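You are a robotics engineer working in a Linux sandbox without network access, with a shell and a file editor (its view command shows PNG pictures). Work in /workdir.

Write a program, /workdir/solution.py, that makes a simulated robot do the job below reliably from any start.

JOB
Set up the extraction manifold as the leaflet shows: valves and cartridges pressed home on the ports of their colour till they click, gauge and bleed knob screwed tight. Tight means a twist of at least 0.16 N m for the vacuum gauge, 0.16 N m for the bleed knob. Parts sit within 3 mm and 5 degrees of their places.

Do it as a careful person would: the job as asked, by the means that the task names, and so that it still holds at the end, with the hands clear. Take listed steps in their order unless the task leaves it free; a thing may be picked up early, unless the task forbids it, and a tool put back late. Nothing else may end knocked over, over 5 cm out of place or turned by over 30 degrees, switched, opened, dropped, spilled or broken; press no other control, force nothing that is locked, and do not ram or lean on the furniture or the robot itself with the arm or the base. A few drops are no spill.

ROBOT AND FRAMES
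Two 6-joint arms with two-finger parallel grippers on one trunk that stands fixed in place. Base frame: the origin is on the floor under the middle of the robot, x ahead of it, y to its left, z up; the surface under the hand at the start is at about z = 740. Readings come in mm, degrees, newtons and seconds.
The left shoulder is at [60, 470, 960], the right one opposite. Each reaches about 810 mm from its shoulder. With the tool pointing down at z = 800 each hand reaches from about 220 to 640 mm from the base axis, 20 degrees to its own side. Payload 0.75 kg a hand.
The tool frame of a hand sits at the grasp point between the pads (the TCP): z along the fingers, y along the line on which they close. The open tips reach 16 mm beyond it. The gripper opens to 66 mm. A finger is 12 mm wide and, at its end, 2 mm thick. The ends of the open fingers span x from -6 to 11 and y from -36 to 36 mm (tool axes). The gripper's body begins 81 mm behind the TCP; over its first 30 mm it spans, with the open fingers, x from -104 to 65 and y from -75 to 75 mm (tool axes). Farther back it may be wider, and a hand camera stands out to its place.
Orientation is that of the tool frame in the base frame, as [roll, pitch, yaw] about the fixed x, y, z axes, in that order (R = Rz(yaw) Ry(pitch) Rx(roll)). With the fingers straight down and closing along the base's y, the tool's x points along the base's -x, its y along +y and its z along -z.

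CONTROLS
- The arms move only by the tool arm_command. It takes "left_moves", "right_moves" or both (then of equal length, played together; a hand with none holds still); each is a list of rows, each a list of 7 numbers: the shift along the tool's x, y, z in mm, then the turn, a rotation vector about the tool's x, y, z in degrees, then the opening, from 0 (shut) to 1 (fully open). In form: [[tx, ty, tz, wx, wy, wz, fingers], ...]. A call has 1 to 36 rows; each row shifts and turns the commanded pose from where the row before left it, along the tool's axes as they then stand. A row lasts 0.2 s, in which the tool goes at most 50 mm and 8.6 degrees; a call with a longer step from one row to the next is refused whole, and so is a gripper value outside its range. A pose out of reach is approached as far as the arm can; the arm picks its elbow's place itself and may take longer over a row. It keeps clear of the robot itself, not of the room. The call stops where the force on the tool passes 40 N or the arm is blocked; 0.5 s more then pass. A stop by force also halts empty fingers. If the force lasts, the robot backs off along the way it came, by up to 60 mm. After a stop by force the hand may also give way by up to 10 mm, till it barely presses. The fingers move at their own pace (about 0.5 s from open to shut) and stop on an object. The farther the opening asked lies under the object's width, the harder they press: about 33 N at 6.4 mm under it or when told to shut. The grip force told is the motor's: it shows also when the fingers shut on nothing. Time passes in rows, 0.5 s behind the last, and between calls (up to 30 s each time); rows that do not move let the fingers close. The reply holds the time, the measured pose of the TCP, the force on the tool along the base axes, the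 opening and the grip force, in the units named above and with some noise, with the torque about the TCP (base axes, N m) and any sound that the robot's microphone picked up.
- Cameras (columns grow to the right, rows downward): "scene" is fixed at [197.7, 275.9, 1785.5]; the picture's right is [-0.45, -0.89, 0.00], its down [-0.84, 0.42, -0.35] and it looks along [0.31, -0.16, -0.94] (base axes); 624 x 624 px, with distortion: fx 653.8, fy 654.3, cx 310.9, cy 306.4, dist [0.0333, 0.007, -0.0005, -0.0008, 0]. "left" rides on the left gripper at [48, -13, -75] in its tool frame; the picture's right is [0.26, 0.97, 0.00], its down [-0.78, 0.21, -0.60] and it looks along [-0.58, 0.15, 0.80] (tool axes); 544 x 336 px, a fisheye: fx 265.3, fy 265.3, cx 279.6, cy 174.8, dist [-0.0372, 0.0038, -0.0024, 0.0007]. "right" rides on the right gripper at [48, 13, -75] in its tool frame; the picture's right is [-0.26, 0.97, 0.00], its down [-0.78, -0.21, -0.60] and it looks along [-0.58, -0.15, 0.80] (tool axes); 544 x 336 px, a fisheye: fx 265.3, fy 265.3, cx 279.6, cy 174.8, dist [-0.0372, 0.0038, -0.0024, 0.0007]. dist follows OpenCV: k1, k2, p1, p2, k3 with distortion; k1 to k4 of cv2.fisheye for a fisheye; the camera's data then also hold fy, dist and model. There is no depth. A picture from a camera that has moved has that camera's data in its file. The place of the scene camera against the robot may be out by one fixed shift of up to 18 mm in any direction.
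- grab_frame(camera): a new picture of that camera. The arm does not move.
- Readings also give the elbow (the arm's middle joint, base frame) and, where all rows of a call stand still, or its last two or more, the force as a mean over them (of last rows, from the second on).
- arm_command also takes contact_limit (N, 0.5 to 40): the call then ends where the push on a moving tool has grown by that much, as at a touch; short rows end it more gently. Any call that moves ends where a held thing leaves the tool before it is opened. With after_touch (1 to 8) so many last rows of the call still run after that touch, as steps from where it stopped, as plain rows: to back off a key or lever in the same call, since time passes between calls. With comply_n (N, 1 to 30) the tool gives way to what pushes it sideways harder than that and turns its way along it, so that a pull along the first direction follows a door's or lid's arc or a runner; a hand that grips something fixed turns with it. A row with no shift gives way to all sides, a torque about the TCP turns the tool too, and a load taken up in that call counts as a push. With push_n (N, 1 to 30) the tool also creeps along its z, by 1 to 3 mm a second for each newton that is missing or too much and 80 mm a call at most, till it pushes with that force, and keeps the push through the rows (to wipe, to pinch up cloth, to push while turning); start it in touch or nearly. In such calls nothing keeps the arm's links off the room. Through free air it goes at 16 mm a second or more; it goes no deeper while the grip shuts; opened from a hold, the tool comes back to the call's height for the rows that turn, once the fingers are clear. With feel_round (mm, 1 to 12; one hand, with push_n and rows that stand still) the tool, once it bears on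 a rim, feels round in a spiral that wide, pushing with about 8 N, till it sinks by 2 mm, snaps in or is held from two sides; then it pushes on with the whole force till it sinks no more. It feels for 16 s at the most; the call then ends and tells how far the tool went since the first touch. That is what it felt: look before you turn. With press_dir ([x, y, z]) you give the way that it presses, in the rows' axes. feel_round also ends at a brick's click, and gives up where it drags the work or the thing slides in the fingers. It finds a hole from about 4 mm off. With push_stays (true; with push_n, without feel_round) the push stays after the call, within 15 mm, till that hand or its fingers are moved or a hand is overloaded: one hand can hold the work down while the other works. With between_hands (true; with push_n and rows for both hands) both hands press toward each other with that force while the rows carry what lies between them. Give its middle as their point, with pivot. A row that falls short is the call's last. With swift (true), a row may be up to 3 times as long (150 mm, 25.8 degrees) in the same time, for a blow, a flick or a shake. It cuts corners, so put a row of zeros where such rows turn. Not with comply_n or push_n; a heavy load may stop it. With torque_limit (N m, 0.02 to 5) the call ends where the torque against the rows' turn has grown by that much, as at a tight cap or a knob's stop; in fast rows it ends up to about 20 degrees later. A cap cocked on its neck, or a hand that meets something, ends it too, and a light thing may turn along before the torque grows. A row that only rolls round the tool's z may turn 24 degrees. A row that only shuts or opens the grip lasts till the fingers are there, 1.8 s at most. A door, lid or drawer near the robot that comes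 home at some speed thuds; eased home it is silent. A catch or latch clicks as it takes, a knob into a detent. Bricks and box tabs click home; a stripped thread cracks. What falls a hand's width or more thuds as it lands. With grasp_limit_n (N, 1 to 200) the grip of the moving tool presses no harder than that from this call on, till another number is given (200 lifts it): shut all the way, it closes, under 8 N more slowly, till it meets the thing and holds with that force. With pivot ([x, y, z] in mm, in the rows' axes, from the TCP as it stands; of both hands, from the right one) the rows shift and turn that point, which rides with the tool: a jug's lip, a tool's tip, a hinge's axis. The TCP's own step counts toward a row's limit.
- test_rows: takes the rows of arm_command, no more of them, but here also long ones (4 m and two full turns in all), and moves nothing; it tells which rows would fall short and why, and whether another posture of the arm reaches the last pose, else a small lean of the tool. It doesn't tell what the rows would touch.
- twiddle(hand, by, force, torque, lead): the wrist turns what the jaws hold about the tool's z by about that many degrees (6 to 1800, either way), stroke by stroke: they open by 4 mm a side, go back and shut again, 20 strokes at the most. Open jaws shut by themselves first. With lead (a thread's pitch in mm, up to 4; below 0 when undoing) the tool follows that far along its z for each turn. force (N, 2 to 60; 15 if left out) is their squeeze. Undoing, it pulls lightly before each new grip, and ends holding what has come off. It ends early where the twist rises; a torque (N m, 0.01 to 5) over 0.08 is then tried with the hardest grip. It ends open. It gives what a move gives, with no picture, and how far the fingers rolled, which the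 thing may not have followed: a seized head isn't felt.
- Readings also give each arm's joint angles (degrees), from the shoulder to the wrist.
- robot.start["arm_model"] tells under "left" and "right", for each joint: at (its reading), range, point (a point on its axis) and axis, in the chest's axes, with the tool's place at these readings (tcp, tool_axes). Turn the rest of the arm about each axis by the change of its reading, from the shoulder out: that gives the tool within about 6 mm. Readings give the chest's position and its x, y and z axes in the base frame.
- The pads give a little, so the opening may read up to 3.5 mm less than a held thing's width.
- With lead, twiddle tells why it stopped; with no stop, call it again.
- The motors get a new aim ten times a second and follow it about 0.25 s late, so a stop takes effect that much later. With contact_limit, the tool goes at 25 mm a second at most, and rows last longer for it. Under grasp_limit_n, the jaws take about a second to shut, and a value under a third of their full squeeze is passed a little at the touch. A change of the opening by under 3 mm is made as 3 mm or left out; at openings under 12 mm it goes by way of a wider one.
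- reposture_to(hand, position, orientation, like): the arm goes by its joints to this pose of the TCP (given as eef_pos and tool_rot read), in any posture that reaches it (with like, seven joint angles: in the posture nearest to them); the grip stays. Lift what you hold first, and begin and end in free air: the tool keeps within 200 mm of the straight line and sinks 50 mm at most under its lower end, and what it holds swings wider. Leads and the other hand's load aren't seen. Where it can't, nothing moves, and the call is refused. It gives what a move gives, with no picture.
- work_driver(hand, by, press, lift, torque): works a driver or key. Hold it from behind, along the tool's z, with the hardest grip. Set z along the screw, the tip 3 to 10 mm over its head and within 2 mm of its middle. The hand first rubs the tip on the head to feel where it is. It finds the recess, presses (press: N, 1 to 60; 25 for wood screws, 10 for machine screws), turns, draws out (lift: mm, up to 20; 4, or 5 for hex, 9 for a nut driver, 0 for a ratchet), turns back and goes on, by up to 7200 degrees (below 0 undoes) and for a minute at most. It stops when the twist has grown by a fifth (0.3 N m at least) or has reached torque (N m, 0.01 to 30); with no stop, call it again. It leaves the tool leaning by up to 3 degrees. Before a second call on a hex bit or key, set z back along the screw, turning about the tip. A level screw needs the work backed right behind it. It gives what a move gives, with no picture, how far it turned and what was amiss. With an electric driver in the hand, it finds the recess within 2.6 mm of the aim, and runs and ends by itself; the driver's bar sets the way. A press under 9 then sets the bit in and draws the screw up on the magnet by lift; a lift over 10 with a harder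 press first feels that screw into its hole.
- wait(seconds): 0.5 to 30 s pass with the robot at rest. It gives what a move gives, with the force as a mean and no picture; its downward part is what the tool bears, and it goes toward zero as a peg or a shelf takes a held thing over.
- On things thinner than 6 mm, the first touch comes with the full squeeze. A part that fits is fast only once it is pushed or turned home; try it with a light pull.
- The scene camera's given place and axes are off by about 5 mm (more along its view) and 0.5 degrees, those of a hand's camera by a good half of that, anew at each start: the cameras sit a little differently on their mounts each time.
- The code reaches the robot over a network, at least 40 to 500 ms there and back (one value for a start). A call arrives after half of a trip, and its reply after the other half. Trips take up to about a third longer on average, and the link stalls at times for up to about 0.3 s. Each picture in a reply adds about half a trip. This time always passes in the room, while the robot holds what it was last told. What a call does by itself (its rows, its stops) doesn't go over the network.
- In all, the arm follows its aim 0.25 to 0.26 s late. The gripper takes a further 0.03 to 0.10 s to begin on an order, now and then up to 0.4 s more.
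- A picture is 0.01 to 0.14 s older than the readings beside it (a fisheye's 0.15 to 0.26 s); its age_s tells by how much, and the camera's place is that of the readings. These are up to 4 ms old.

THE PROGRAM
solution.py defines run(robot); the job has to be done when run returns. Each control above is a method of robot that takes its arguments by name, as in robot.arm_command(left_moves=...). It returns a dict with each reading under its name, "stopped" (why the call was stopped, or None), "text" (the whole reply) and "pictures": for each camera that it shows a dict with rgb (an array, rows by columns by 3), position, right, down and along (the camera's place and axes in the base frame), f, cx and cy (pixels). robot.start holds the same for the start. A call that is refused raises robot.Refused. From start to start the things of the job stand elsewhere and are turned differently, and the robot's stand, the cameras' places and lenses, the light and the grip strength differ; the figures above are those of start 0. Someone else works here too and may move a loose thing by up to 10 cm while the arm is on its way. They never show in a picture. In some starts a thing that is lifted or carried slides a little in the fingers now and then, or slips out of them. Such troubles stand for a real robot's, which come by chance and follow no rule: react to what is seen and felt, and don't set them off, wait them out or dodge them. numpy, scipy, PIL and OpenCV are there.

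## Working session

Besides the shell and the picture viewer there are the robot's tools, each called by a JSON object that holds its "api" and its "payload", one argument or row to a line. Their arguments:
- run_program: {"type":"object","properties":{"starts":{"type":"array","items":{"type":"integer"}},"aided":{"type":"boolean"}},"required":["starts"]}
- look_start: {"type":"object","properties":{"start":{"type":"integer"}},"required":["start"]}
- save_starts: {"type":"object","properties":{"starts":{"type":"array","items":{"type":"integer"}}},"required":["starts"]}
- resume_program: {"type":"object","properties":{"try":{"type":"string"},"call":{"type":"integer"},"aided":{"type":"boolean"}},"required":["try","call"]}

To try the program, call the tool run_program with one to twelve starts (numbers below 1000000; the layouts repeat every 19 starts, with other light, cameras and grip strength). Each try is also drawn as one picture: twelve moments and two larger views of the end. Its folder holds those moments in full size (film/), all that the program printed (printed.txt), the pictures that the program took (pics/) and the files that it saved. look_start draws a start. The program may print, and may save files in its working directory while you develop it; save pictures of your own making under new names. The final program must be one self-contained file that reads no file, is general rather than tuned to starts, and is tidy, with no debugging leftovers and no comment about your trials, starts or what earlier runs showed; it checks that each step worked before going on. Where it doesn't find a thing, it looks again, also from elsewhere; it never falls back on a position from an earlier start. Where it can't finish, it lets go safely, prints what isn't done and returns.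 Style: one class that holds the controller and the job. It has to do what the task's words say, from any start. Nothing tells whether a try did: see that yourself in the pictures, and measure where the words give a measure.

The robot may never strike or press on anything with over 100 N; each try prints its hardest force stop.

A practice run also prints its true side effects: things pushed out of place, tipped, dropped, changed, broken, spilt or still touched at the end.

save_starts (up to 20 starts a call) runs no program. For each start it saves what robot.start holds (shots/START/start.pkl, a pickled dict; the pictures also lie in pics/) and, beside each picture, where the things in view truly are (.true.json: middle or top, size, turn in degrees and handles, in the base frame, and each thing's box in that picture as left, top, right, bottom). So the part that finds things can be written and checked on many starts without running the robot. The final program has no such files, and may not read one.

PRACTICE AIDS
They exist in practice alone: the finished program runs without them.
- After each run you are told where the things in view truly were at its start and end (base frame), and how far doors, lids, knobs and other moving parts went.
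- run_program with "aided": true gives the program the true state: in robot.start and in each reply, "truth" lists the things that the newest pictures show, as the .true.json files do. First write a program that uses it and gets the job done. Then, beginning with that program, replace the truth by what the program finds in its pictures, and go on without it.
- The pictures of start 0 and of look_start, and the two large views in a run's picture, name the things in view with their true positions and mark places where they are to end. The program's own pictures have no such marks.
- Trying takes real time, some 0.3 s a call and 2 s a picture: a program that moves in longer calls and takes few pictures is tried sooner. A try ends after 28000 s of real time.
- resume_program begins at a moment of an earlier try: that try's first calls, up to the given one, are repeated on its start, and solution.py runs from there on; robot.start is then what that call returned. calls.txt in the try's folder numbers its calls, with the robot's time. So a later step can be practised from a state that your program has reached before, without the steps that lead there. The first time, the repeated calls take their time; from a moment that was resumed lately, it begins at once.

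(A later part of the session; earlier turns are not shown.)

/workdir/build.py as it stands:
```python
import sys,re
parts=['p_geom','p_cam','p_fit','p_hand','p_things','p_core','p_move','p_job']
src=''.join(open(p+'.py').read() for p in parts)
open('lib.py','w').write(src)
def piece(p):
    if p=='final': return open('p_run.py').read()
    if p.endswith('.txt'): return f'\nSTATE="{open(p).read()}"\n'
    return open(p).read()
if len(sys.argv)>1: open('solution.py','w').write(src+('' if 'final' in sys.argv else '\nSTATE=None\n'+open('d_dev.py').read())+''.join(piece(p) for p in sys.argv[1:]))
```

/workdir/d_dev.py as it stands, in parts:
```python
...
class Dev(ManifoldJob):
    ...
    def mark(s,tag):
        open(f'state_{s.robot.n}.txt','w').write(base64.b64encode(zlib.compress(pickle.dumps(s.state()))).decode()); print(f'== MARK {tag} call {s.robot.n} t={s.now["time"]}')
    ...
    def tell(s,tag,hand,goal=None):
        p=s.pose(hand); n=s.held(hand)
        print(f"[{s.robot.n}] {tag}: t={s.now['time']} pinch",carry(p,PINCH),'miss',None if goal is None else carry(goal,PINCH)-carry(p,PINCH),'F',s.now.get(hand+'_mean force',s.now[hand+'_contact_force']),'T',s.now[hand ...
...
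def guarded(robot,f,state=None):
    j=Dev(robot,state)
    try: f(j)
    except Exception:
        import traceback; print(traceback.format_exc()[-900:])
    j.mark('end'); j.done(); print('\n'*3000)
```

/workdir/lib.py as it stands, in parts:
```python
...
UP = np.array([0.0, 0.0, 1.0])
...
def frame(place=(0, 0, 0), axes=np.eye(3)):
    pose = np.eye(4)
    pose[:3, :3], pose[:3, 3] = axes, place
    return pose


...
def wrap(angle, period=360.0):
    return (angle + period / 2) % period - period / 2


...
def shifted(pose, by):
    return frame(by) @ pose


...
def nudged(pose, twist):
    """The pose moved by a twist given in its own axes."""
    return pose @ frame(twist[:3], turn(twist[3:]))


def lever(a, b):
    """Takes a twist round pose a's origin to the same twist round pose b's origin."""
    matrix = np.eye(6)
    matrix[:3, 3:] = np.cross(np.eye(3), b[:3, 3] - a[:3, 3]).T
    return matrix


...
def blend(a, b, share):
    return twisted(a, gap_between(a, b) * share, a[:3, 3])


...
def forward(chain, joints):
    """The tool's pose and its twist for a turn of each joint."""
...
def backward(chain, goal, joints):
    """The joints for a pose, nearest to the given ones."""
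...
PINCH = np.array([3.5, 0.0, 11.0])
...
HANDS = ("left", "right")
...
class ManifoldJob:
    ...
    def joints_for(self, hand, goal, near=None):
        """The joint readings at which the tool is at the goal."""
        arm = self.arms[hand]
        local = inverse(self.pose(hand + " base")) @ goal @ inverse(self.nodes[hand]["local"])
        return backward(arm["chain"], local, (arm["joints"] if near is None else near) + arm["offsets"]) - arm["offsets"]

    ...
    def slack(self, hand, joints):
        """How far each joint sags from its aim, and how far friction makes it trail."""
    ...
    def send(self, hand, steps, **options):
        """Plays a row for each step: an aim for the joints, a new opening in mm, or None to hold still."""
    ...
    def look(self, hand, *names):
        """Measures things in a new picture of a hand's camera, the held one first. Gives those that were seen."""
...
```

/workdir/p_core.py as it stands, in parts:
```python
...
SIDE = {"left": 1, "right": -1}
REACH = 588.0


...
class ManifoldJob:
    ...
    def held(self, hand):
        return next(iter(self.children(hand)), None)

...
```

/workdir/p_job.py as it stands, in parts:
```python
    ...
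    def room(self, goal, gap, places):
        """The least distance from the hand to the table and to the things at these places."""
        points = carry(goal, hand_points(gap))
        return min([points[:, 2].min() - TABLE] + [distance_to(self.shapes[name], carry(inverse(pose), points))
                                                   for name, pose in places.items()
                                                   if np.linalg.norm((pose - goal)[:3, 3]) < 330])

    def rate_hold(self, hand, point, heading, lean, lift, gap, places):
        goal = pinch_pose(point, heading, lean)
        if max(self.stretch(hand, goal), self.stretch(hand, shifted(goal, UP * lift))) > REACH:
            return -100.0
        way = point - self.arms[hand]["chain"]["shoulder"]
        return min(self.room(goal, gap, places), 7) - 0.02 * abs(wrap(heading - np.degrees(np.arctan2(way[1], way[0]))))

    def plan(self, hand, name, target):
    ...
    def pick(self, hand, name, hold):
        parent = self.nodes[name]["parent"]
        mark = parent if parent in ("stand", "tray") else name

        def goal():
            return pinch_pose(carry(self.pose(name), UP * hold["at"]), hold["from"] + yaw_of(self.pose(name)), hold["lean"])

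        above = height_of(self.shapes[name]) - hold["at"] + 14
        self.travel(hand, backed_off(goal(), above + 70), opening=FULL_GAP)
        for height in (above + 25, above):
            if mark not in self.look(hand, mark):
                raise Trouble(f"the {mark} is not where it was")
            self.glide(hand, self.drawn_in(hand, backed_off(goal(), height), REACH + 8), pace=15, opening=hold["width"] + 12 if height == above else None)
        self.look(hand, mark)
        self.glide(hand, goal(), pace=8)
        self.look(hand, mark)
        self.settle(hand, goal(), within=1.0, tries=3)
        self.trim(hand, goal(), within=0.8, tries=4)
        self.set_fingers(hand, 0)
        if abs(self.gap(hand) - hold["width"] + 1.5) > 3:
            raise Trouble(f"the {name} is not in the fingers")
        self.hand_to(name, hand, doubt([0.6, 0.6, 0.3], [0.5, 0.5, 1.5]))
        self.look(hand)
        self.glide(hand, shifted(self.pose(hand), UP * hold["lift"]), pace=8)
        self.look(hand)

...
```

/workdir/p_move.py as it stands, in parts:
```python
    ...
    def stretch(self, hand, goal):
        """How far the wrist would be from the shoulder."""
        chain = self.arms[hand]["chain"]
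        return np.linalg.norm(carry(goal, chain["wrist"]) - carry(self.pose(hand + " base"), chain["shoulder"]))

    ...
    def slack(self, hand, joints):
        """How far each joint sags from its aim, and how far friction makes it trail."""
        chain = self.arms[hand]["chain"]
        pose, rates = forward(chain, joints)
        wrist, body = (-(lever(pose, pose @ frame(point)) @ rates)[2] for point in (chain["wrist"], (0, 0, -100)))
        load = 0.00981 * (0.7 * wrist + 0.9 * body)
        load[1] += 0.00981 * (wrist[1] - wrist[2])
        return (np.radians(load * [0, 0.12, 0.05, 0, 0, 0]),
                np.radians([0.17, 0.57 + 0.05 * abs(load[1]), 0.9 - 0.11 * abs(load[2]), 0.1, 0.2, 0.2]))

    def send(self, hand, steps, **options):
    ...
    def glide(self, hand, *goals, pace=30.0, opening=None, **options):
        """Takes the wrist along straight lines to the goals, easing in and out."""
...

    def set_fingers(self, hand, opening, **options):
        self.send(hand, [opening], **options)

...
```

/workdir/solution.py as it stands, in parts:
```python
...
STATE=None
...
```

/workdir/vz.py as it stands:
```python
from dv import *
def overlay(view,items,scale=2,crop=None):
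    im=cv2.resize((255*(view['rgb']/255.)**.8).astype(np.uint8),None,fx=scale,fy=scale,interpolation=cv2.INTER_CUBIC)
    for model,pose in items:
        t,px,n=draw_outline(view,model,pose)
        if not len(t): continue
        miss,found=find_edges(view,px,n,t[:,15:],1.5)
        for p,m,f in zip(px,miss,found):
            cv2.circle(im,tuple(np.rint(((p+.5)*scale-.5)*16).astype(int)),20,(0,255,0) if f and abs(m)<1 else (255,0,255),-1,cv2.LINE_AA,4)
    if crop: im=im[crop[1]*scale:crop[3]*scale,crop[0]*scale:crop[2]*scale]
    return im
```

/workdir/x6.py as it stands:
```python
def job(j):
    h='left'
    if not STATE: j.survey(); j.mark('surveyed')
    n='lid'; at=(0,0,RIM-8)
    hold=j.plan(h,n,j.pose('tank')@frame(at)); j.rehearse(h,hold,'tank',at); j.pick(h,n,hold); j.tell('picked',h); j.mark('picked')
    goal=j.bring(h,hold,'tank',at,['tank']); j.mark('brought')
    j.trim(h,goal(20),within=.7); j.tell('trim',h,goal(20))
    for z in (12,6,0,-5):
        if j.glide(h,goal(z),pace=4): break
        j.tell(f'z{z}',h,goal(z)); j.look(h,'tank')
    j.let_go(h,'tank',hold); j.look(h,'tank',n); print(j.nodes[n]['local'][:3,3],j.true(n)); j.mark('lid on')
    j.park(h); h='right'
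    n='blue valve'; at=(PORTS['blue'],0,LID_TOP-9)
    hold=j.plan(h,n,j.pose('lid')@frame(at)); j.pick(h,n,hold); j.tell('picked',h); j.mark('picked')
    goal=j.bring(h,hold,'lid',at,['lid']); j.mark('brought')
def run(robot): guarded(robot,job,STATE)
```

```bash
cd /workdir; grep -v '^$' runs/015_start0/printed.txt | tail -40 | cut -c1-260; python3 show.py 015 20-36 s=0.9 c=3
```

```text
  [4] left  left: ok 1.00/84/s3 [-4.3 -0.8 -1.9] [-0.1 -0.1 -0.2] 
  [6] left  left: ok 1.00/58/s0 [0. 0. 0.] [ 0.  -0.1 -0. ] 
  [10] right right: ok 1.00/84/s1 [-2.  -1.9  0.2] [0.  0.1 0. ] 
  [12] right right: ok 1.00/58/s0 [ 0. -0.  0.] [-0. -0.  0.] 
  [13] scene tank: ok 0.96/343/s5 [-3.1  2.1  9.6] [-1.  0. -0.] 
  [13] scene rack: ok 1.00/204/s1 [-0.5 -0.1  2.7] [0.2 0.1 0. ] 
  [13] scene stand: ok 0.69/286/s0 [ 0.1 -0.  -0.2] [-0.  -0.1  0. ] 
  [13] scene lid: ok 0.99/292/s0 [ 0.1  0.  -0.1] [ 0.   0.1 -0. ] 
  [13] scene tray: ok 0.95/664/s0 [ 0.2 -0.2 -0.4] [0. 0. 0.] 
  [13] scene gauge: ok 1.00/50/s0 [-0.  -0.   0.1] [-0. -0.  0.] 
  [13] scene knob: ok 0.57/25/s0 [-2.5 -0.7 -0. ] [ 0.  0. -0.] 
== MARK surveyed call 13 t=24.1
plan lid {'at': 31.0, 'width': 13.0, 'lean': 28.0, 'lift': 20.0, 'drop': 20.0, 'from': 90.0, 'to': 0.2, 'score': 10.9}
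  [16] left  tank: ok 0.89/245/s2 [ 3.6 -8.1 -0.7] [-2.   0.8  0.6] 
  [18] left  tank: ok 0.94/216/s1 [-0.6 -0.6 -0.3] [0.  0.1 0. ] 
  [20] left  tank: ok 0.94/182/s1 [-0.7 -0.1 -0.3] [0.1 0.1 0. ] 
  [22] left  lid: ok 1.00/260/s4 [-1.3 -2.9 -3.2] [ 0.3  0.6 -0. ] 
  [24] left  lid: ok 1.00/255/s0 [0.  0.2 0.1] [0.1 0.  0.1] 
  [26] left  lid: ok 0.98/240/s0 [-0.   0.1  0.1] [0.1 0.  0. ] 
  [28] left  lid: ok 0.90/186/s1 [-0.2  0.1 -0. ] [ 0.  -0.1  0. ] 
  [33] left  lid: ok 0.89/176/s4 0.88/173/s0 [ 0.5 -0.3  0.5] [ 0.1 -0.4  0.1] true [739.0, 364.0, 760.0] yaw -97.0 tilt 0 z [740.0, 780.0] est-true [-1.5  5.2 -0.1]
  [35] left  lid: ok 0.90/177/s0 [ 0.1 -0.1  0. ] [-0.  -0.1  0. ] true [732.0, 364.0, 761.0] yaw -97.0 tilt 2 z [740.0, 783.0] est-true [-0.9  5.6  0.2]
[35] picked: t=93.9 pinch [730.5 369.8 770.4] miss None F [25.4, -3.9, -4.9] T [-0.09, 0.2, 0.05] gap 13.7 32.9
== MARK picked call 35 t=93.9
   [36] t=96.3 stopped=stopped in row 5 (left hand): the force on the tool passed its limit at 40 N (the readings are from after the stop); the commanded pose is now the measured one []
Traceback (most recent call last):
  File "solution.py", line 1124, in guarded
    try: f(j)
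         ~^^^
  File "solution.py", line 1133, in job
    goal=j.bring(h,hold,'tank',at,['tank']); j.mark('brought')
  File "solution.py", line 1046, in bring
    self.travel(hand, backed_off(goal(hold["drop"]), 60))
    ~~~~~~~~~~~^^^^^^^^^^^^^^^^^^^^^^^^^^^^^^^^^^^^^^^^^^
  File "solution.py", line 929, in travel
    raise Trouble(f"the {hand} arm was stopped on its way")
<run_path>.Trouble: the left arm was stopped on its way
== MARK end call 36 t=96.3
```

View /workdir/runs/015_start0/film.png

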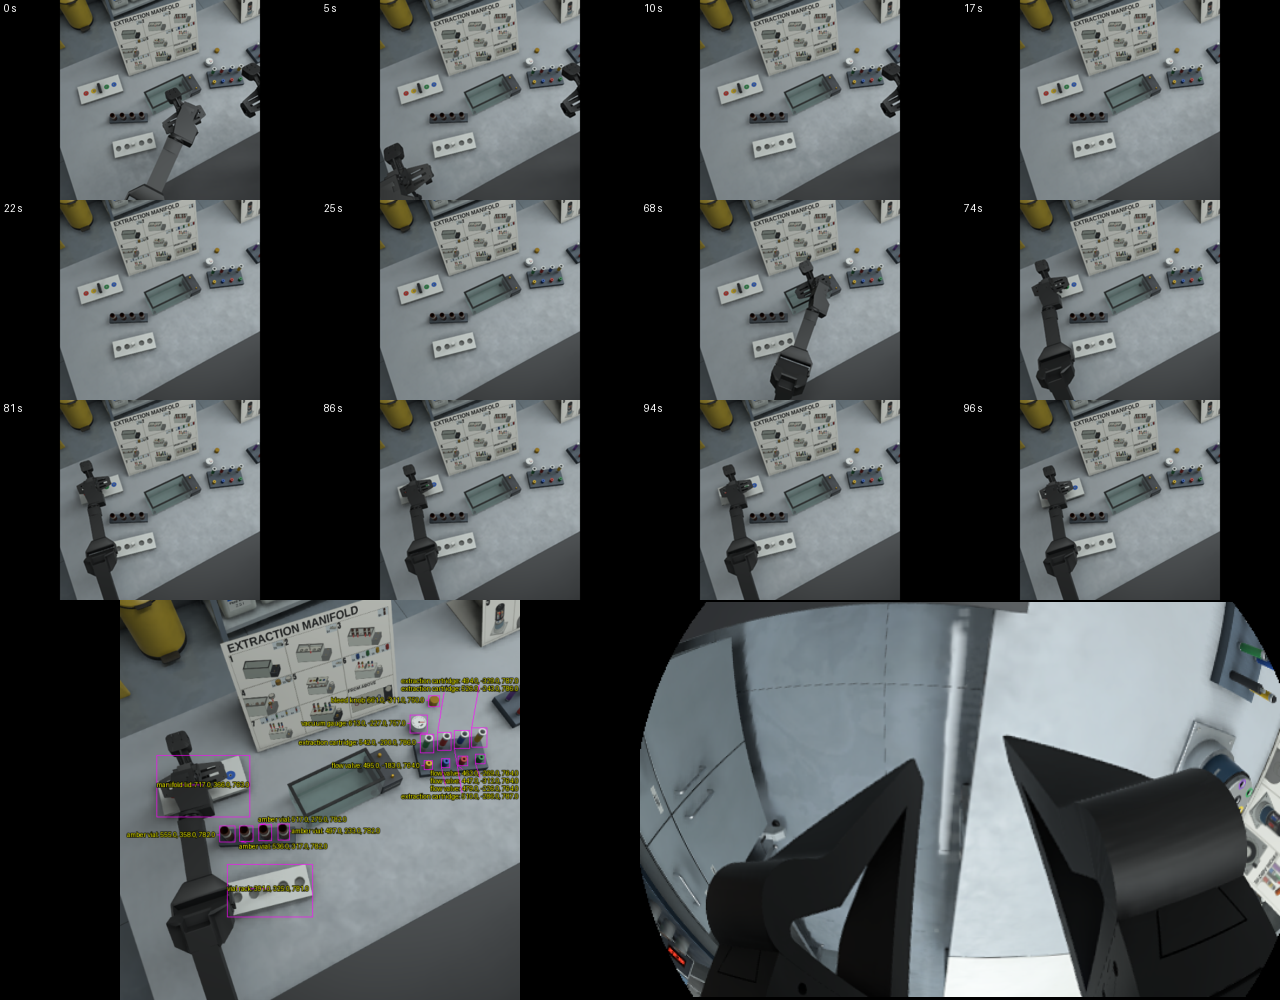

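View /workdir/v/a.png

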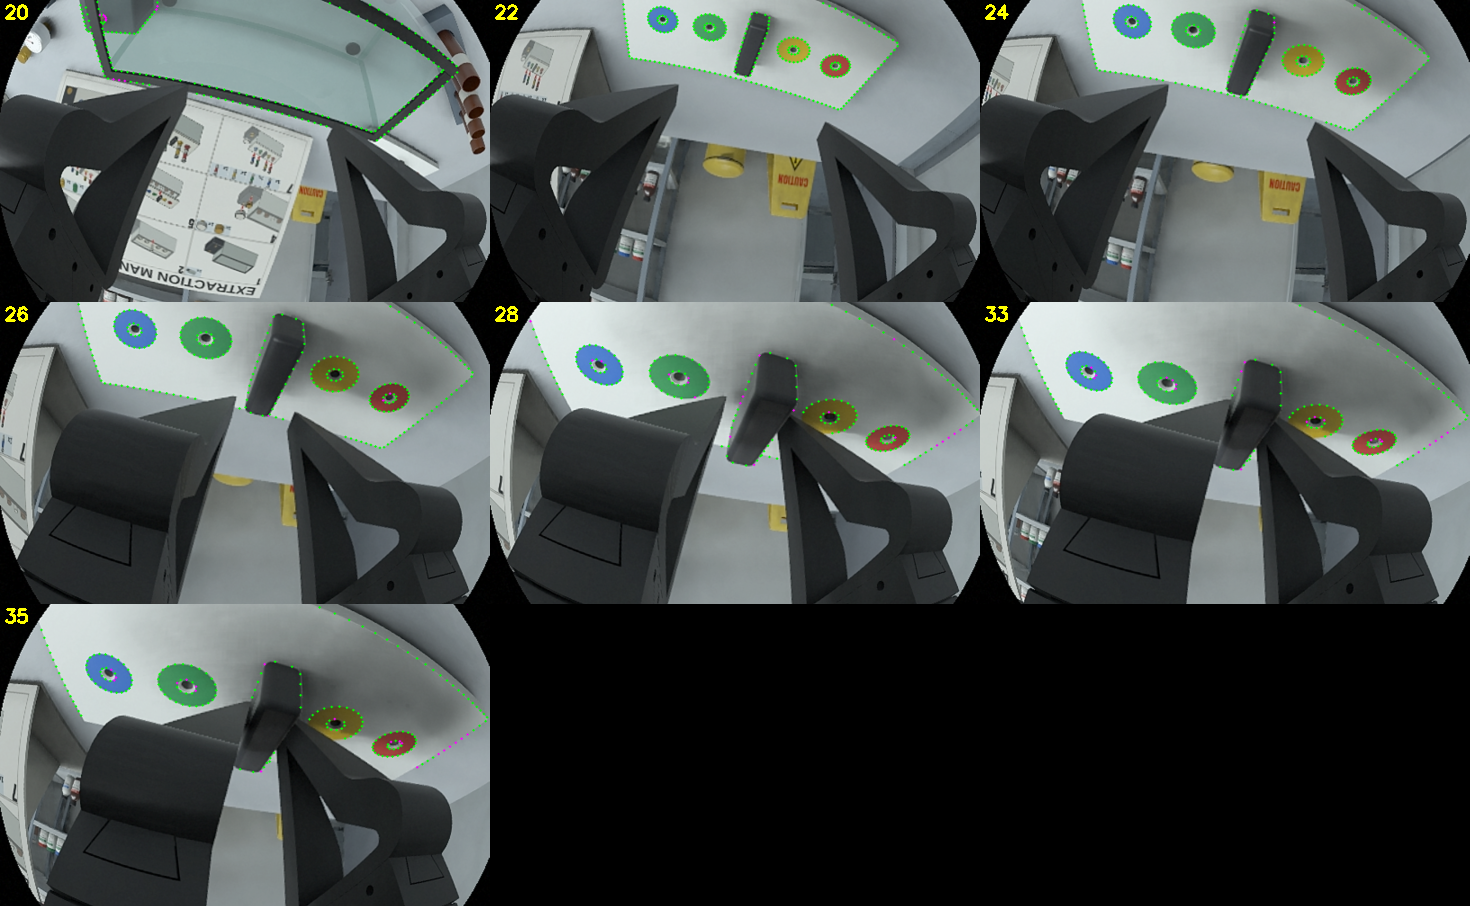

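```bash
cd /workdir && cat > t23.py <<'E'
import pickle,sys,glob,numpy as np
np.set_printoptions(precision=1,suppress=True,linewidth=200)
run=glob.glob(f'runs/{sys.argv[1]}*')[0]; L=pickle.load(open(run+'/log.pkl','rb'))['calls']; a,b=int(sys.argv[2]),int(sys.argv[3])
for n,k,kw,r in L:
    if a<=n<=b and k!='grab_frame':
        h='left' if 'left_moves' in kw or kw.get('hand')=='left' else 'right'; rows=np.array(kw.get(h+'_moves',[[0]*7]))
        print(n,k,len(rows),'sum',rows[:,:6].sum(0),{x:y for x,y in kw.items() if 'moves' not in x},'t',r['time'],r[h+'_eef_pos'],r[h+'_tool_rot'],'F',r[h+'_contact_force'],'T',r[h+'_wrist_torque'],'q',r[h+'_joint angles'],r[h+'_finger_gap'],r['stopped'])
        if len(sys.argv)>4: print(rows); print(r['text'])
E
python3 t23.py 015 25 36; python3 t23.py 015 34 36 v
```

```text
25 arm_command 8 sum [ 5.4  0.4 25.7 -0.1 -0.  -0. ] {} t 80.5 [739.6, 365.2, 808.1] [-178.2, 28.2, 174.5] F [-19.8, 3.4, 1.3] T [0.04, -0.21, -0.05] q [8.7, 65.0, 0.0, 34.3, 0.3, 52.5, 2.6] 25.4 None
27 arm_command 9 sum [10.4  0.6 20.  -0.1 -0.2 -0.1] {} t 83.8 [738.5, 365.1, 780.2] [-178.4, 28.2, 174.9] F [2.9, -0.2, -0.3] T [-0.09, 0.0, 0.0] q [8.8, 67.1, 0.0, 35.5, -0.3, 49.1, 3.5] 25.4 None
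29 arm_command 4 sum [ 1.   0.2 -0.8  0.   0.1  0.1] {} t 86.0 [737.2, 364.1, 776.6] [-178.3, 28.1, 174.6] F [16.9, -3.0, -0.7] T [0.12, 0.2, 0.0] q [8.9, 67.1, 0.0, 36.3, 0.1, 48.5, 2.9] 25.4 None
30 arm_command 4 sum [-0.3  0.6 -1.7 -0.1  0.  -0. ] {} t 87.6 [735.6, 365.4, 776.3] [-178.5, 28.0, 174.8] F [19.5, -3.4, -0.3] T [0.0, 0.23, -0.03] q [8.9, 66.4, 0.0, 37.6, -0.3, 48.0, 3.4] 25.2 None
31 arm_command 4 sum [-0.8  0.1 -1.7  0.1  0.   0. ] {} t 89.3 [736.4, 365.0, 779.5] [-178.2, 28.0, 174.9] F [2.6, -0.1, -1.1] T [-0.04, -0.1, 0.0] q [8.8, 66.4, 0.0, 37.1, 0.1, 48.4, 3.2] 25.4 None
32 arm_command 1 sum [0. 0. 0. 0. 0. 0.] {} t 90.5 [735.9, 365.5, 779.3] [-178.4, 27.9, 174.7] F [2.3, -1.3, -0.1] T [0.26, -0.02, 0.04] q [8.8, 66.4, 0.0, 37.1, 0.0, 48.7, 3.0] 13.7 None
34 arm_command 8 sum [ -8.1  -0.7 -16.9   0.    0.1   0. ] {} t 93.9 [730.4, 365.6, 780.6] [-178.5, 26.1, 174.9] F [25.4, -3.9, -4.9] T [-0.09, 0.2, 0.05] q [8.9, 65.9, 0.0, 37.2, -0.3, 50.8, 3.5] 13.7 None
36 arm_command 28 sum [ 110.2 -308.6 -227.1   -2.     0.9   -6.6] {} t 96.3 [716.1, 367.1, 783.7] [-178.6, 23.0, 174.8] F [-19.9, 2.4, -0.5] T [0.09, 0.21, -0.03] q [8.9, 63.5, 0.0, 40.5, 0.0, 53.0, 3.4] 13.7 stopped in row 5 (left hand): the force on the tool passed its limit at 40 N (the readings are from after the stop); the commanded pose is now the measured one
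34 arm_command 8 sum [ -8.1  -0.7 -16.9   0.    0.1   0. ] {} t 93.9 [730.4, 365.6, 780.6] [-178.5, 26.1, 174.9] F [25.4, -3.9, -4.9] T [-0.09, 0.2, 0.05] q [8.9, 65.9, 0.0, 37.2, -0.3, 50.8, 3.5] 13.7 None
[[ -7.6  -0.7 -10.    0.1  -0.8   0.    0. ]
 [ -1.6  -0.1  -3.    0.    0.    0.    0. ]
 [ -5.6  -0.2  -7.3   0.   -0.4   0.    0. ]
 [ -3.2  -0.2  -5.8   0.   -0.    0.    0. ]
 [ -1.6  -0.1  -3.   -0.    0.   -0.    0. ]
 [  0.    0.    0.    0.    0.    0.    0. ]
 [  0.    0.    0.    0.    0.    0.    0. ]
 [ 11.5   0.6  12.3  -0.1   1.3  -0.    0. ]]
time: 93.9
left_eef_pos: [730.4, 365.6, 780.6]
left_tool_rot: [-178.5, 26.1, 174.9]
left_contact_force: [25.4, -3.9, -4.9]
left_wrist_torque: [-0.09, 0.2, 0.05]
left_finger_gap: 13.7
left_grasp_force: 32.9
left_joint angles: [8.9, 65.9, 0.0, 37.2, -0.3, 50.8, 3.5]
left_elbow: [355.1, 424.0, 1027.8]
right_eef_pos: [127.7, -656.2, 1024.9]
right_tool_rot: [179.5, -0.6, 110.0]
right_contact_force: [-0.3, -0.3, -0.4]
right_wrist_torque: [-0.02, -0.02, 0.01]
right_finger_gap: 30.0
right_grasp_force: 0.1
right_joint angles: [-70.5, -30.0, 0.0, 124.8, 0.5, 85.9, -0.5]
right_elbow: [26.9, -376.9, 1249.9]
left joints allow a turn about the tool's z of: [170.0, -170.0]
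chest position: [0.1, 0.1, 960.0]
chest axes: [[1.0, 0.0, -0.0001], [0.0, 1.0, 0.0], [0.0001, 0.0, 1.0]]
36 arm_command 28 sum [ 110.2 -308.6 -227.1   -2.     0.9   -6.6] {} t 96.3 [716.1, 367.1, 783.7] [-178.6, 23.0, 174.8] F [-19.9, 2.4, -0.5] T [0.09, 0.21, -0.03] q [8.9, 63.5, 0.0, 40.5, 0.0, 53.0, 3.4] 13.7 stopped in row 5 (left hand): the force on the tool passed its limit at 40 N (the readings are from after the stop); the commanded pose is now the measured one
[[  3.5  -0.1   0.4  -0.2   0.5  -0.1   0. ]
 [ -3.1  -0.1  -9.2   0.    0.    0.    0. ]
 [ -6.   -0.  -17.6   0.    0.    0.1   0. ]
 [ -7.9  -0.2 -23.5   0.    0.    0.    0. ]
 [ -8.7  -0.3 -25.5   0.    0.    0.    0. ]
 [-12.1  -0.6 -26.5   0.1  -0.7   0.    0. ]
 [ -6.   -0.4 -17.6   0.    0.    0.    0. ]
 [ -3.1  -0.3  -9.2  -0.    0.   -0.    0. ]
 [  5.5  -8.4   1.1  -0.1   0.3  -0.3   0. ]
 [  4.5 -10.6  -3.3  -0.   -0.   -0.2   0. ]
 [  6.2 -14.4  -4.6  -0.1  -0.   -0.3   0. ]
 [  7.7 -17.7  -5.7  -0.1  -0.   -0.4   0. ]
 [  9.1 -20.6  -6.8  -0.1  -0.   -0.5   0. ]
 [ 10.3 -22.9  -7.7  -0.1  -0.   -0.5   0. ]
 [ 11.3 -24.6  -8.4  -0.1  -0.   -0.5   0. ]
 [ 13.2 -24.9  -9.   -0.3   0.4  -0.6   0. ]
 [ 12.4 -25.6  -9.2  -0.1  -0.   -0.6   0. ]
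 [ 12.4 -25.1  -9.3  -0.1  -0.   -0.6   0. ]
 [ 12.3 -25.2  -4.   -0.2   0.1  -0.5   0. ]
 [ 18.1 -21.5   3.8  -0.9   1.1  -0.1   0. ]
 [ 10.4 -19.7  -7.8  -0.2  -0.   -0.4   0. ]
 [  9.  -16.8  -6.8  -0.1  -0.   -0.3   0. ]
 [  7.3 -13.5  -5.5  -0.1  -0.   -0.3   0. ]
 [  5.5  -9.9  -4.1  -0.1  -0.   -0.2   0. ]
 [  3.4  -6.2  -2.6  -0.   -0.   -0.1   0. ]
 [  0.    0.    0.    0.    0.    0.    0. ]
 [  0.    0.    0.    0.    0.    0.    0. ]
 [ -4.9   1.2  -8.5   0.7  -0.6  -0.2   0. ]]
time: 96.3
left_eef_pos: [716.1, 367.1, 783.7]
left_tool_rot: [-178.6, 23.0, 174.8]
left_contact_force: [-19.9, 2.4, -0.5]
left_wrist_torque: [0.09, 0.21, -0.03]
left_finger_gap: 13.7
left_grasp_force: 32.7
left_joint angles: [8.9, 63.5, 0.0, 40.5, 0.0, 53.0, 3.4]
left_elbow: [351.0, 424.2, 1040.1]
right_eef_pos: [127.7, -656.2, 1024.9]
right_tool_rot: [179.5, -0.6, 110.0]
right_contact_force: [0.2, -0.3, -0.6]
right_wrist_torque: [0.03, -0.02, 0.01]
right_finger_gap: 30.0
right_grasp_force: 0.0
right_joint angles: [-70.5, -30.0, 0.0, 124.8, 0.5, 85.9, -0.5]
right_elbow: [26.9, -376.9, 1249.9]
left joints allow a turn about the tool's z of: [170.0, -170.0]
chest position: [0.1, 0.1, 960.0]
chest axes: [[1.0, 0.0, -0.0001], [0.0, 1.0, 0.0], [0.0001, 0.0, 1.0]]
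stops so far: 1, the hardest at 40 N
stopped in row 5 (left hand): the force on the tool passed its limit at 40 N (the readings are from after the stop); the commanded pose is now the measured one
```

```bash
cd /workdir && cat > t24.py <<'E'
import pickle,sys,glob,zlib
from lib import *
np.set_printoptions(precision=2,suppress=True,linewidth=200)
D=[]
for r in ('011','012','013','014','015'):
    run=glob.glob(f'runs/{r}*')[0]; L=pickle.load(open(run+'/log.pkl','rb'))
    st=pickle.loads(zlib.decompress(L['shots'][0]['state']))
    for h in HANDS:
        ch=st['arms'][h]['chain']; cmd=None; prev=None
        for n,k,kw,x in L['calls']:
            if k!='arm_command' or h+'_moves' not in kw: continue
            read=frame(x[h+'_eef_pos'],Rotation.from_euler('xyz',x[h+'_tool_rot'],degrees=True).as_matrix())
            q=backward(ch,read,np.radians(x[h+'_joint angles'])[ch['real']])
            if cmd is None or x['stopped']: cmd=read; prev=None; continue
            for row in kw[h+'_moves']: cmd=nudged(cmd,np.r_[row[:3],np.radians(row[3:6])])
            qc=backward(ch,cmd,q); J=forward(ch,q)[1]
            tau=J.T@np.r_[np.array(x[h+'_contact_force'])/1000,x[h+'_wrist_torque']]
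            e=np.degrees(qc-q)
            if prev is not None and np.abs(q-prev[2]).max()<.15: D.append(np.r_[e-prev[0],tau-prev[1]])
            prev=(e,tau,q)
D=np.array(D); print(len(D))
for i in range(6):
    a=D[:,i]; b=D[:,6+i]; k=a@b/(a@a); print(i,'Nm/deg',k,'Nm/rad',k*57.3,'corr',np.corrcoef(a,b)[0,1],'sd',a.std(),b.std())
E
python3 t24.py
```

```text
153
0 Nm/deg 0.3376529620728495 Nm/rad 19.347514726774275 corr 0.02636213682702531 sd 0.06240993686910237 0.7646348170878249
1 Nm/deg 0.40054663269033064 Nm/rad 22.951322053155945 corr 0.048637444901690946 sd 0.31551408759211574 1.9629349102632314
2 Nm/deg -0.558532967556952 Nm/rad -32.003939041013346 corr -0.10256677356245317 sd 0.511060838329663 2.715944120585019
3 Nm/deg 0.0053095563051535595 Nm/rad 0.30423757628529896 corr 0.005934646943972911 sd 0.27573709142794056 0.20435504961250278
4 Nm/deg -0.3837901355375526 Nm/rad -21.99117476630176 corr -0.08021540076908346 sd 0.35979581903480934 1.7900231681460554
5 Nm/deg -0.037314619083541285 Nm/rad -2.1381276734869155 corr -0.25649363562027583 sd 0.35085427287445536 0.05097805486936854
```

```bash
cd /workdir && cat > x7.py <<'E'
def job(j):
    h='left'; arm=j.arms[h]
    def lag(tag,goal):
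        aim=backward(arm['chain'],arm['command'],arm['joints']); j.tell(tag,h,goal)
        pose,rates=forward(arm['chain'],arm['joints']); arm_=-(lever(pose,pose@frame(PINCH))@rates)[2]
        print('     joints-want',np.round(np.degrees(arm['joints']-j.joints_for(h,goal)),2).tolist(),'lever',arm_.round(0),'q',np.degrees(arm['joints']))
    g0=j.pose(h)
    def raw(goal,n):
        a=j.pose(h); js=[j.joints_for(h,blend(a,goal,s)) for s in np.arange(1,n+1)/n]
        j.send(h,[q-j.slack(h,q)[0] for q in js]+[None,None]); lag('raw',goal)
    raw(shifted(g0,[0,0,60]),16)
    j.look(h)
    raw(shifted(g0,[-10,0,110]),14)
    raw(shifted(g0,[-10,0,80]),8)
    raw(shifted(g0,[-80,0,140]),16)
    j.look(h)
    for d in ([-200,-200,180],[-200,-200,220],[-200,-200,180],[-160,-200,180],[-200,-200,180]): raw(shifted(g0,d),14)
    j.look(h,'tank'); j.mark('up')
def run(robot): guarded(robot,job,STATE)
E
python3 build.py runs/015_start0/state_35.txt x7.py
```

```text
(no output)
```

{"api": "resume_program", "payload": {
  "try": "015_start0",
  "call": 35,
  "aided": true
}}

```text
start 0: the program ran to its end; ended at 128 s after 12 calls; force stops 3, the hardest at 40 N; side effects: sp lid is still touched; picture: runs/016_start0/film.png
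truly, at the start (base frame, mm): vial rack middle [391.0, 325.0, 781.0], turned -103.0 degrees; amber vial middle [555.0, 358.0, 782.0], turned -115.0 degrees; amber vial middle [536.0, 317.0, 782.0], turned -115.0 degrees; amber vial middle [517.0, 275.0, 782.0], turned -115.0 degrees; amber vial middle [497.0, 233.0, 782.0], turned -115.0 degrees; manifold lid middle [739.0, 365.0, 760.0], turned -97.0 degrees; flow valve middle [463.0, -269.0, 764.0], turned -110.0 degrees; flow valve middle [495.0, -183.0, 764.0], turned -110.0 degrees; flow valve middle [447.0, -312.0, 764.0], turned -110.0 degrees; flow valve middle [479.0, -226.0, 764.0], turned -110.0 degrees; extraction cartridge middle [526.0, -243.0, 786.0], turned -110.0 degrees; extraction cartridge middle [494.0, -329.0, 787.0], turned -110.0 degrees; extraction cartridge middle [542.0, -200.0, 786.0], turned -110.0 degrees; extraction cartridge middle [510.0, -286.0, 787.0], turned -110.0 degrees; vacuum gauge middle [613.0, -227.0, 757.0], turned -79.0 degrees; bleed knob middle [661.0, -311.0, 750.0], turned -106.0 degrees
truly, at the end (base frame, mm): vial rack middle [391.0, 325.0, 781.0], turned -103.0 degrees; amber vial middle [555.0, 358.0, 782.0], turned -115.0 degrees; amber vial middle [536.0, 317.0, 782.0], turned -115.0 degrees; amber vial middle [517.0, 275.0, 782.0], turned -115.0 degrees; amber vial middle [497.0, 233.0, 782.0], turned -115.0 degrees; manifold lid middle [532.0, 170.0, 932.0], turned -97.0 degrees; flow valve middle [463.0, -269.0, 764.0], turned -110.0 degrees; flow valve middle [495.0, -183.0, 764.0], turned -110.0 degrees; flow valve middle [447.0, -312.0, 764.0], turned -110.0 degrees; flow valve middle [479.0, -226.0, 764.0], turned -110.0 degrees; extraction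 cartridge middle [526.0, -243.0, 786.0], turned -110.0 degrees; extraction cartridge middle [494.0, -329.0, 787.0], turned -110.0 degrees; extraction cartridge middle [542.0, -200.0, 786.0], turned -110.0 degrees; extraction cartridge middle [510.0, -286.0, 787.0], turned -110.0 degrees; vacuum gauge middle [613.0, -227.0, 757.0], turned -79.0 degrees; bleed knob middle [661.0, -311.0, 750.0], turned -106.0 degrees
```

```bash
cd /workdir; grep -v '^$' runs/016_start0/printed.txt | tail -40 | cut -c1-260
```

```text
[36] raw: t=98.7 pinch [724.2 370.6 807.7] miss [ 6.6 -0.6 23. ] F [-1.37, 0.38, -8.94] T [-0.03, -0.21, 0.0] gap 13.7 33.2
     joints-want [0.04, 1.36, 1.12, 0.0, -0.37, 0.07] lever [ -0. 673. 379.   0.  83.  -0.] q [ 8.9 62.6 36.1 -0.1 57.2  3.4]
  [37] left  lid: ok 0.83/163/s0 0.83/163/s0 [ 0. -0.  0.] [-0. -0. -0.] true [726.0, 365.0, 798.0] yaw -97.0 tilt 4 z [775.0, 821.0] est-true [-1.6  5.1  0.2]
   [38] t=102.9 stopped=stopped in row 12 (left hand): the force on the tool passed its limit at 40 N (the readings are from after the stop); the commanded pose is now the measured one []
[38] raw: t=102.9 pinch [710.8 371.3 802.5] miss [10.  -1.3 78.1] F [11.2, -1.9, -1.7] T [0.11, 0.24, 0.0] gap 13.7 33.0
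     joints-want [0.15, 6.96, -0.2, -0.32, -1.04, 0.27] lever [ -0. 660. 367.   1.  70.  -0.] q [ 9.1 62.2 36.9 -0.5 60.4  3.7]
   [39] t=105.2 stopped=stopped in row 8 (left hand): the force on the tool passed its limit at 40 N (the readings are from after the stop); the commanded pose is now the measured one []
[39] raw: t=105.2 pinch [710.7 371.1 797.8] miss [10.1 -1.1 52.8] F [10.8, -1.6, -1.8] T [0.07, 0.18, 0.02] gap 13.7 32.6
     joints-want [0.07, 5.36, -1.73, 0.0, 1.38, 0.06] lever [ -0. 660. 368.   0.  73.  -0.] q [ 9.1 61.6 39.2 -0.2 58.   3.6]
   [40] t=106.6 stopped=stopped in row 4 (left hand): the force on the tool passed its limit at 40 N (the readings are from after the stop); the commanded pose is now the measured one []
[40] raw: t=106.6 pinch [695.3 373.  777.6] miss [-44.5  -3.1 133. ] F [-20.6, 3.1, -1.1] T [0.0, -0.2, -0.03] gap 13.7 33.1
     joints-want [-1.06, 26.05, -25.13, 0.77, 6.87, -1.36] lever [ -0. 644. 353.   0.  63.  -0.] q [ 9.1 60.9 43.9 -0.2 56.8  3.8]
  [41] left  lid: ok 0.71/139/s1 0.90/176/s0 [ 1.1 -0.2 -0.1] [-0.4 -2.  -0. ] true [695.0, 368.0, 766.0] yaw -97.0 tilt 8 z [739.0, 792.0] est-true [-0.8  5.   0. ]
[42] raw: t=111.6 pinch [530.4 171.3 939.8] miss [ 0.3 -1.3 10.8] F [5.19, -3.54, -6.6] T [-0.21, -0.11, -0.04] gap 13.7 33.3
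     joints-want [0.17, 0.87, 0.55, -0.89, -0.4, 0.53] lever [ -0. 558. 367.  43.  70.  -0.] q [ 37.3  27.2  75.8 -15.3  55.7  37.8]
[43] raw: t=115.6 pinch [527.7 169.7 976.1] miss [ 3.   0.2 14.5] F [1.18, -1.02, -7.84] T [0.03, -0.07, 0.02] gap 13.7 33.5
     joints-want [0.51, 0.56, 1.73, -1.04, -1.07, 0.9] lever [ -0. 556. 372.  44.  71.  -0.] q [ 37.6  25.7  71.3 -14.4  61.7  36.1]
[44] raw: t=119.5 pinch [529.8 169.3 954.5] miss [ 1.   0.7 -3.9] F [6.85, -5.91, -0.73] T [0.12, 0.16, 0.04] gap 13.7 32.6
     joints-want [0.37, -0.69, 0.66, -0.94, -0.58, 0.49] lever [ -0. 558. 374.  43.  75.  -0.] q [ 37.5  25.7  75.9 -15.3  55.5  37.7]
[45] raw: t=123.5 pinch [567.8 171.1 963.4] miss [  3.   -1.1 -12.8] F [-12.74, 8.58, -6.47] T [-0.07, -0.14, -0.02] gap 13.7 33.0
     joints-want [0.31, -2.08, 1.56, -0.93, -0.76, 0.49] lever [ -0. 590. 383.  40.  81.  -0.] q [ 34.7  31.4  65.  -13.4  59.3  33.4]
[46] raw: t=127.5 pinch [530.7 174.  940.3] miss [ 0.1 -4.  10.4] F [12.72, -9.18, -2.6] T [0.2, 0.16, 0.01] gap 13.7 33.0
     joints-want [-0.13, 0.32, 1.46, -0.85, -1.19, 0.5] lever [ -0. 556. 368.  42.  71.  -0.] q [ 37.   26.7  76.7 -15.2  54.9  37.8]
  [47] left  lid: ok 0.65/125/s8 0.86/165/s0 [ 0.6  0.4 -0.2] [ 0.9 -1.   0.2] true [532.0, 170.0, 932.0] yaw -97.0 tilt 2 z [908.0, 956.0] est-true [-0.6  4.  -1.4]
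  [47] left  tank: FAIL None [0. 0. 0.] [0. 0. 0.] 
== MARK up call 47 t=127.5
== MARK end call 47 t=127.5
```

```bash
cd /workdir && grep -v '^$' runs/011_start0/printed.txt | grep -E 'picked|trim|z[0-9-]+:|plan' | cut -c1-200 | head -30;  python3 - <<'E'
import pickle,zlib
from lib import *
L=pickle.load(open('runs/016_start0/log.pkl','rb')); st=pickle.loads(zlib.decompress(L['shots'][0]['state']))
for h in HANDS:
    c=st['arms'][h]['chain']; print(c['wrist'],c['span'],c['shoulder'],np.degrees(c['range']).round(),c['points'].round())
E
```

```text
plan rack {'at': 73.0, 'width': 16.0, 'lean': 16.0, 'lift': 20.0, 'drop': 106.0, 'from': 69.9, 'to': -20.0, 'score': 12.1}
[31] picked: t=57.3 pinch [386.5 329.7 827.3] miss None F [4.5, -0.2, -3.4] T [0.0, 0.23, -0.02] gap 15.3 33.3
== MARK picked call 31 t=57.3
[35] trim: t=66.9 pinch [533.4  73.3 922.2] miss [ 0.4  0.1 -1. ] F [10.1, -8.9, 1.1] T [0.16, 0.14, -0.03] gap 15.3 32.9
[36] z88: t=69.8 pinch [533.9  73.7 904.1] miss [-0.1 -0.4  1.1] F [6.1, -4.8, -1.6] T [0.05, 0.04, 0.02] gap 15.3 32.8
[38] z60: t=73.4 pinch [532.9  73.7 874.4] miss [ 1.  -0.4  2.8] F [-9.5, 8.9, -6.5] T [-0.21, -0.09, -0.02] gap 15.3 33.0
[39] z30: t=76.4 pinch [534.5  72.  850. ] miss [-0.7  1.3 -2.8] F [1.2, -0.8, -2.1] T [0.11, 0.25, -0.02] gap 15.3 33.2
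[41] z12: t=79.7 pinch [533.8  73.3 829.7] miss [ 0.   0.2 -0.6] F [-5.7, 5.1, -3.3] T [-0.1, -0.04, -0.02] gap 15.3 33.2
[42] z4: t=81.8 pinch [533.7  73.7 822.5] miss [ 0.1 -0.3 -1.4] F [-6.4, 5.7, -4.1] T [-0.1, -0.18, -0.02] gap 15.3 33.4
[43] z-2: t=83.8 pinch [535.3  72.3 821.8] miss [-1.5  1.2 -6.7] F [7.5, -7.4, 2.5] T [0.25, 0.22, 0.09] gap 15.3 32.8
plan vial 1 {'at': 64.0, 'width': 22.0, 'lean': 32.0, 'lift': 22.0, 'drop': 40.0, 'from': 99.7, 'to': -75.0, 'score': 5.8}
[60] picked: t=110.5 pinch [552.1 360.8 830.1] miss None F [1.5, -0.1, -0.5] T [0.01, 0.2, -0.02] gap 20.6 33.0
== MARK picked call 60 t=110.5
[65] z60: t=125.6 pinch [538.6  -2.4 879. ] miss [-2.8  1.1  0.1] F [-10.0, 8.6, -3.1] T [-0.13, -0.1, 0.03] gap 20.6 32.4
[70] z32: t=131.9 pinch [535.8  -1.7 848.3] miss [-0.1  0.4  3. ] F [13.2, -11.5, 0.1] T [0.16, 0.16, -0.06] gap 20.6 33.1
[71] z20: t=134.1 pinch [537.2  -2.  841.8] miss [-1.5  0.7 -2.5] F [6.1, -4.3, -0.4] T [0.02, 0.08, -0.06] gap 20.6 33.3
[73] z10: t=137.0 pinch [535.7  -1.4 826.3] miss [-0.1  0.4  3.4] F [11.7, -10.8, -1.0] T [0.19, 0.13, -0.13] gap 20.6 33.2
[74] z3: t=138.5 pinch [535.2  -1.4 821.9] miss [0.4 0.4 0.8] F [-6.5, 4.4, -1.9] T [-0.06, -0.07, 0.04] gap 20.6 32.9
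[75] z-3: t=140.5 pinch [536.6  -2.2 819.4] miss [-1.   1.2 -2.7] F [9.7, -7.0, 0.9] T [0.19, 0.14, -0.09] gap 20.6 32.7
plan vial 2 {'at': 64.0, 'width': 22.0, 'lean': 28.0, 'lift': 22.0, 'drop': 40.0, 'from': 94.9, 'to': -85.0, 'score': 10.6}
[93] picked: t=169.2 pinch [532.2 319.2 830.2] miss None F [-1.7, 1.3, -0.5] T [-0.05, -0.09, 0.04] gap 20.6 32.9
== MARK picked call 93 t=169.2
[98] z60: t=184.2 pinch [537.   39.2 879.3] miss [-0.9 -0.4  0.6] F [-13.2, 9.2, -4.1] T [-0.14, -0.15, 0.03] gap 20.6 32.9
[103] z32: t=190.6 pinch [536.3  38.6 847.5] miss [0.  0.3 4.5] F [-3.4, 2.3, -1.6] T [0.0, -0.06, 0.01] gap 20.6 33.0
[104] z20: t=192.5 pinch [536.7  36.5 842.2] miss [-0.4  2.3 -2.2] F [2.5, -1.9, -0.5] T [0.08, 0.19, -0.11] gap 20.6 32.8
[106] z10: t=195.4 pinch [534.2  39.1 830.6] miss [ 2.2 -0.2 -0.6] F [1.1, -0.4, -0.6] T [0.02, 0.11, -0.07] gap 20.6 32.7
[107] z3: t=197.4 pinch [537.5  39.4 822.7] miss [-1.1 -0.5  0.3] F [5.4, -3.4, -1.4] T [0.01, 0.02, 0.01] gap 20.6 32.8
[108] z-3: t=199.5 pinch [537.7  39.3 822.5] miss [-1.3 -0.5 -5.5] F [1.6, -2.5, -0.2] T [0.12, 0.23, -0.06] gap 20.6 33.0
[-1.43267827e-01 -6.22923171e-02 -1.99722021e+02] 605.9503975381867 [ 60.  470.1 960. ] [[-175.  175.]
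 [-104.   70.]
 [   2.  178.]
 [-175.  175.]
 [-105.  126.]
 [-175.  175.]] [[  60.  470.  912.]
 [  60.  470.  960.]
 [ 150.  355. 1229.]
 [ 272.  199. 1198.]
 [ 333.  122. 1183.]
 [ 332.  123. 1078.]]
[-1.41589339e-01 -3.85912651e-02 -1.99814185e+02] 605.8469075518196 [  60.  -469.9  960. ] [[-175.  175.]
 [-104.   70.]
 [   2.  178.]
 [-175.  175.]
 [-105.  126.]
 [-175.  175.]] [[  60. -470.  912.]
 [  60. -470.  960.]
 [ 116. -375. 1245.]
 [ 216. -202. 1262.]
 [ 266. -116. 1271.]
 [ 265. -117. 1166.]]
```

```bash
cd /workdir && python3 - <<'E'
import re
s=open('p_move.py').read()
s=s.replace('''        wrist, body = (-(lever(pose, pose @ frame(point)) @ rates)[2] for point in (chain["wrist"], (0, 0, -100)))
        load = 0.00981 * (0.7 * wrist + 0.9 * body)
        load[1] += 0.00981 * (wrist[1] - wrist[2])
        return (np.radians(load * [0, 0.12, 0.05, 0, 0, 0]),
                np.radians([0.17, 0.57 + 0.05 * abs(load[1]), 0.9 - 0.11 * abs(load[2]), 0.1, 0.2, 0.2]))
''','''        wrist, body, tip = (-(lever(pose, pose @ frame(point)) @ rates)[2] for point in (chain["wrist"], (0, 0, -100), PINCH))
        load = 0.00981 * (0.7 * wrist + 0.9 * body)
        load[1] += 0.00981 * (wrist[1] - wrist[2])
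        return (np.radians(load * [0, 0.12, 0.05, 0, 0, 0] + 0.00033 * WEIGHTS.get(self.held(hand), 0) * tip),
                np.radians([0.17, 0.57 + 0.05 * abs(load[1]), 0.9 - 0.11 * abs(load[2]), 0.1, 0.2, 0.2]))
''')
s=s.replace('''    def set_fingers(''','''    def rise(self, hand, height):
        """Lifts the tool. A stretched arm moves its shoulder and then its elbow: together, their friction reads as a blow."""
        start, arm = self.pose(hand), self.arms[hand]
        if self.stretch(hand, start) < EASY_REACH + 12:
            return self.glide(hand, shifted(start, UP * height), pace=8)
        joints, aims = arm["joints"], []
        for shoulder, elbow in ((-6.0 - height / 11, -0.2), (0.2, 11.0)):
            change = np.radians([0, shoulder, elbow, 0, -shoulder - elbow, 0])
            for share in np.linspace(0, 1, 10):
                sag, drag = self.slack(hand, joints + share * change)
                aims.append(joints + share * change - sag + 0.7 * drag * np.sign(change))
            joints = joints + change
        return self.send(hand, aims + [None, joints - sag])

    def set_fingers(''')
open('p_move.py','w').write(s)
s=open('p_core.py').read()
s=s.replace("REACH = 588.0\n","REACH, EASY_REACH = 586.0, 552.0  # from shoulder to wrist\n")
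open('p_core.py','w').write(s)
s=open('p_things.py').read()
s+='WEIGHTS = {"lid": 4.3, "rack": 2.5, "gauge": 0.6}\n'
open('p_things.py','w').write(s)
s=open('p_job.py').read()
s=s.replace('''        if max(self.stretch(hand, goal), self.stretch(hand, shifted(goal, UP * lift))) > REACH:
            return -100.0
        way = point - self.arms[hand]["chain"]["shoulder"]
        return min(self.room(goal, gap, places), 7) - 0.02 * abs(wrap(heading - np.degrees(np.arctan2(way[1], way[0]))))
''','''        stretch = max(self.stretch(hand, goal), self.stretch(hand, shifted(goal, UP * lift)))
        if stretch > REACH:
            return -100.0
        way = point - self.arms[hand]["chain"]["shoulder"]
        askew = abs(wrap(heading - np.degrees(np.arctan2(way[1], way[0]))))
        return min(self.room(goal, gap, places), 7) - 0.02 * askew - 0.08 * max(stretch - EASY_REACH, 0)
''')
s=s.replace('''        self.glide(hand, shifted(self.pose(hand), UP * hold["lift"]), pace=8)
''','''        self.rise(hand, hold["lift"])
''')
open('p_job.py','w').write(s)
E
python3 build.py runs/015_start0/state_13.txt x6.py
```

```text
(no output)
```

{"api": "resume_program", "payload": {
  "try": "015_start0",
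  "call": 13,
  "aided": true
}}

```text
start 0: the program ran to its end; ended at 164 s after 74 calls; force stops 0; side effects: sp valve blue is still touched; picture: runs/017_start0/film.png
truly, at the start (base frame, mm): vial rack middle [391.0, 325.0, 781.0], turned -103.0 degrees; amber vial middle [555.0, 358.0, 782.0], turned -115.0 degrees; amber vial middle [536.0, 317.0, 782.0], turned -115.0 degrees; amber vial middle [517.0, 275.0, 782.0], turned -115.0 degrees; amber vial middle [497.0, 233.0, 782.0], turned -115.0 degrees; manifold lid middle [739.0, 365.0, 760.0], turned -97.0 degrees; flow valve middle [463.0, -269.0, 764.0], turned -110.0 degrees; flow valve middle [495.0, -183.0, 764.0], turned -110.0 degrees; flow valve middle [447.0, -312.0, 764.0], turned -110.0 degrees; flow valve middle [479.0, -226.0, 764.0], turned -110.0 degrees; extraction cartridge middle [526.0, -243.0, 786.0], turned -110.0 degrees; extraction cartridge middle [494.0, -329.0, 787.0], turned -110.0 degrees; extraction cartridge middle [542.0, -200.0, 786.0], turned -110.0 degrees; extraction cartridge middle [510.0, -286.0, 787.0], turned -110.0 degrees; vacuum gauge middle [613.0, -227.0, 757.0], turned -79.0 degrees; bleed knob middle [661.0, -311.0, 750.0], turned -106.0 degrees
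truly, at the end (base frame, mm): vial rack middle [391.0, 325.0, 781.0], turned -103.0 degrees; amber vial middle [555.0, 358.0, 782.0], turned -115.0 degrees; amber vial middle [536.0, 317.0, 782.0], turned -115.0 degrees; amber vial middle [517.0, 275.0, 782.0], turned -115.0 degrees; amber vial middle [497.0, 233.0, 782.0], turned -115.0 degrees; manifold lid middle [536.0, 69.0, 858.0], turned -90.0 degrees; flow valve middle [485.0, -186.0, 764.0], turned -108.0 degrees; flow valve middle [444.0, -317.0, 765.0], turned -108.0 degrees; flow valve middle [534.0, -8.0, 872.0], turned -96.0 degrees; extraction cartridge middle [491.0, -332.0, 787.0], turned -108.0 degrees; extraction cartridge middle [533.0, -202.0, 786.0], turned -108.0 degrees; vacuum gauge middle [613.0, -227.0, 757.0], turned -79.0 degrees; bleed knob middle [661.0, -311.0, 750.0], turned -106.0 degrees; glass vacuum tank middle [535.0, 40.0, 792.0], turned -90.0 degrees; leaflet middle [819.0, -20.0, 873.0], turned -96.0 degrees; cartridge block middle [488.0, -259.0, 749.0], turned -108.0 degrees
```

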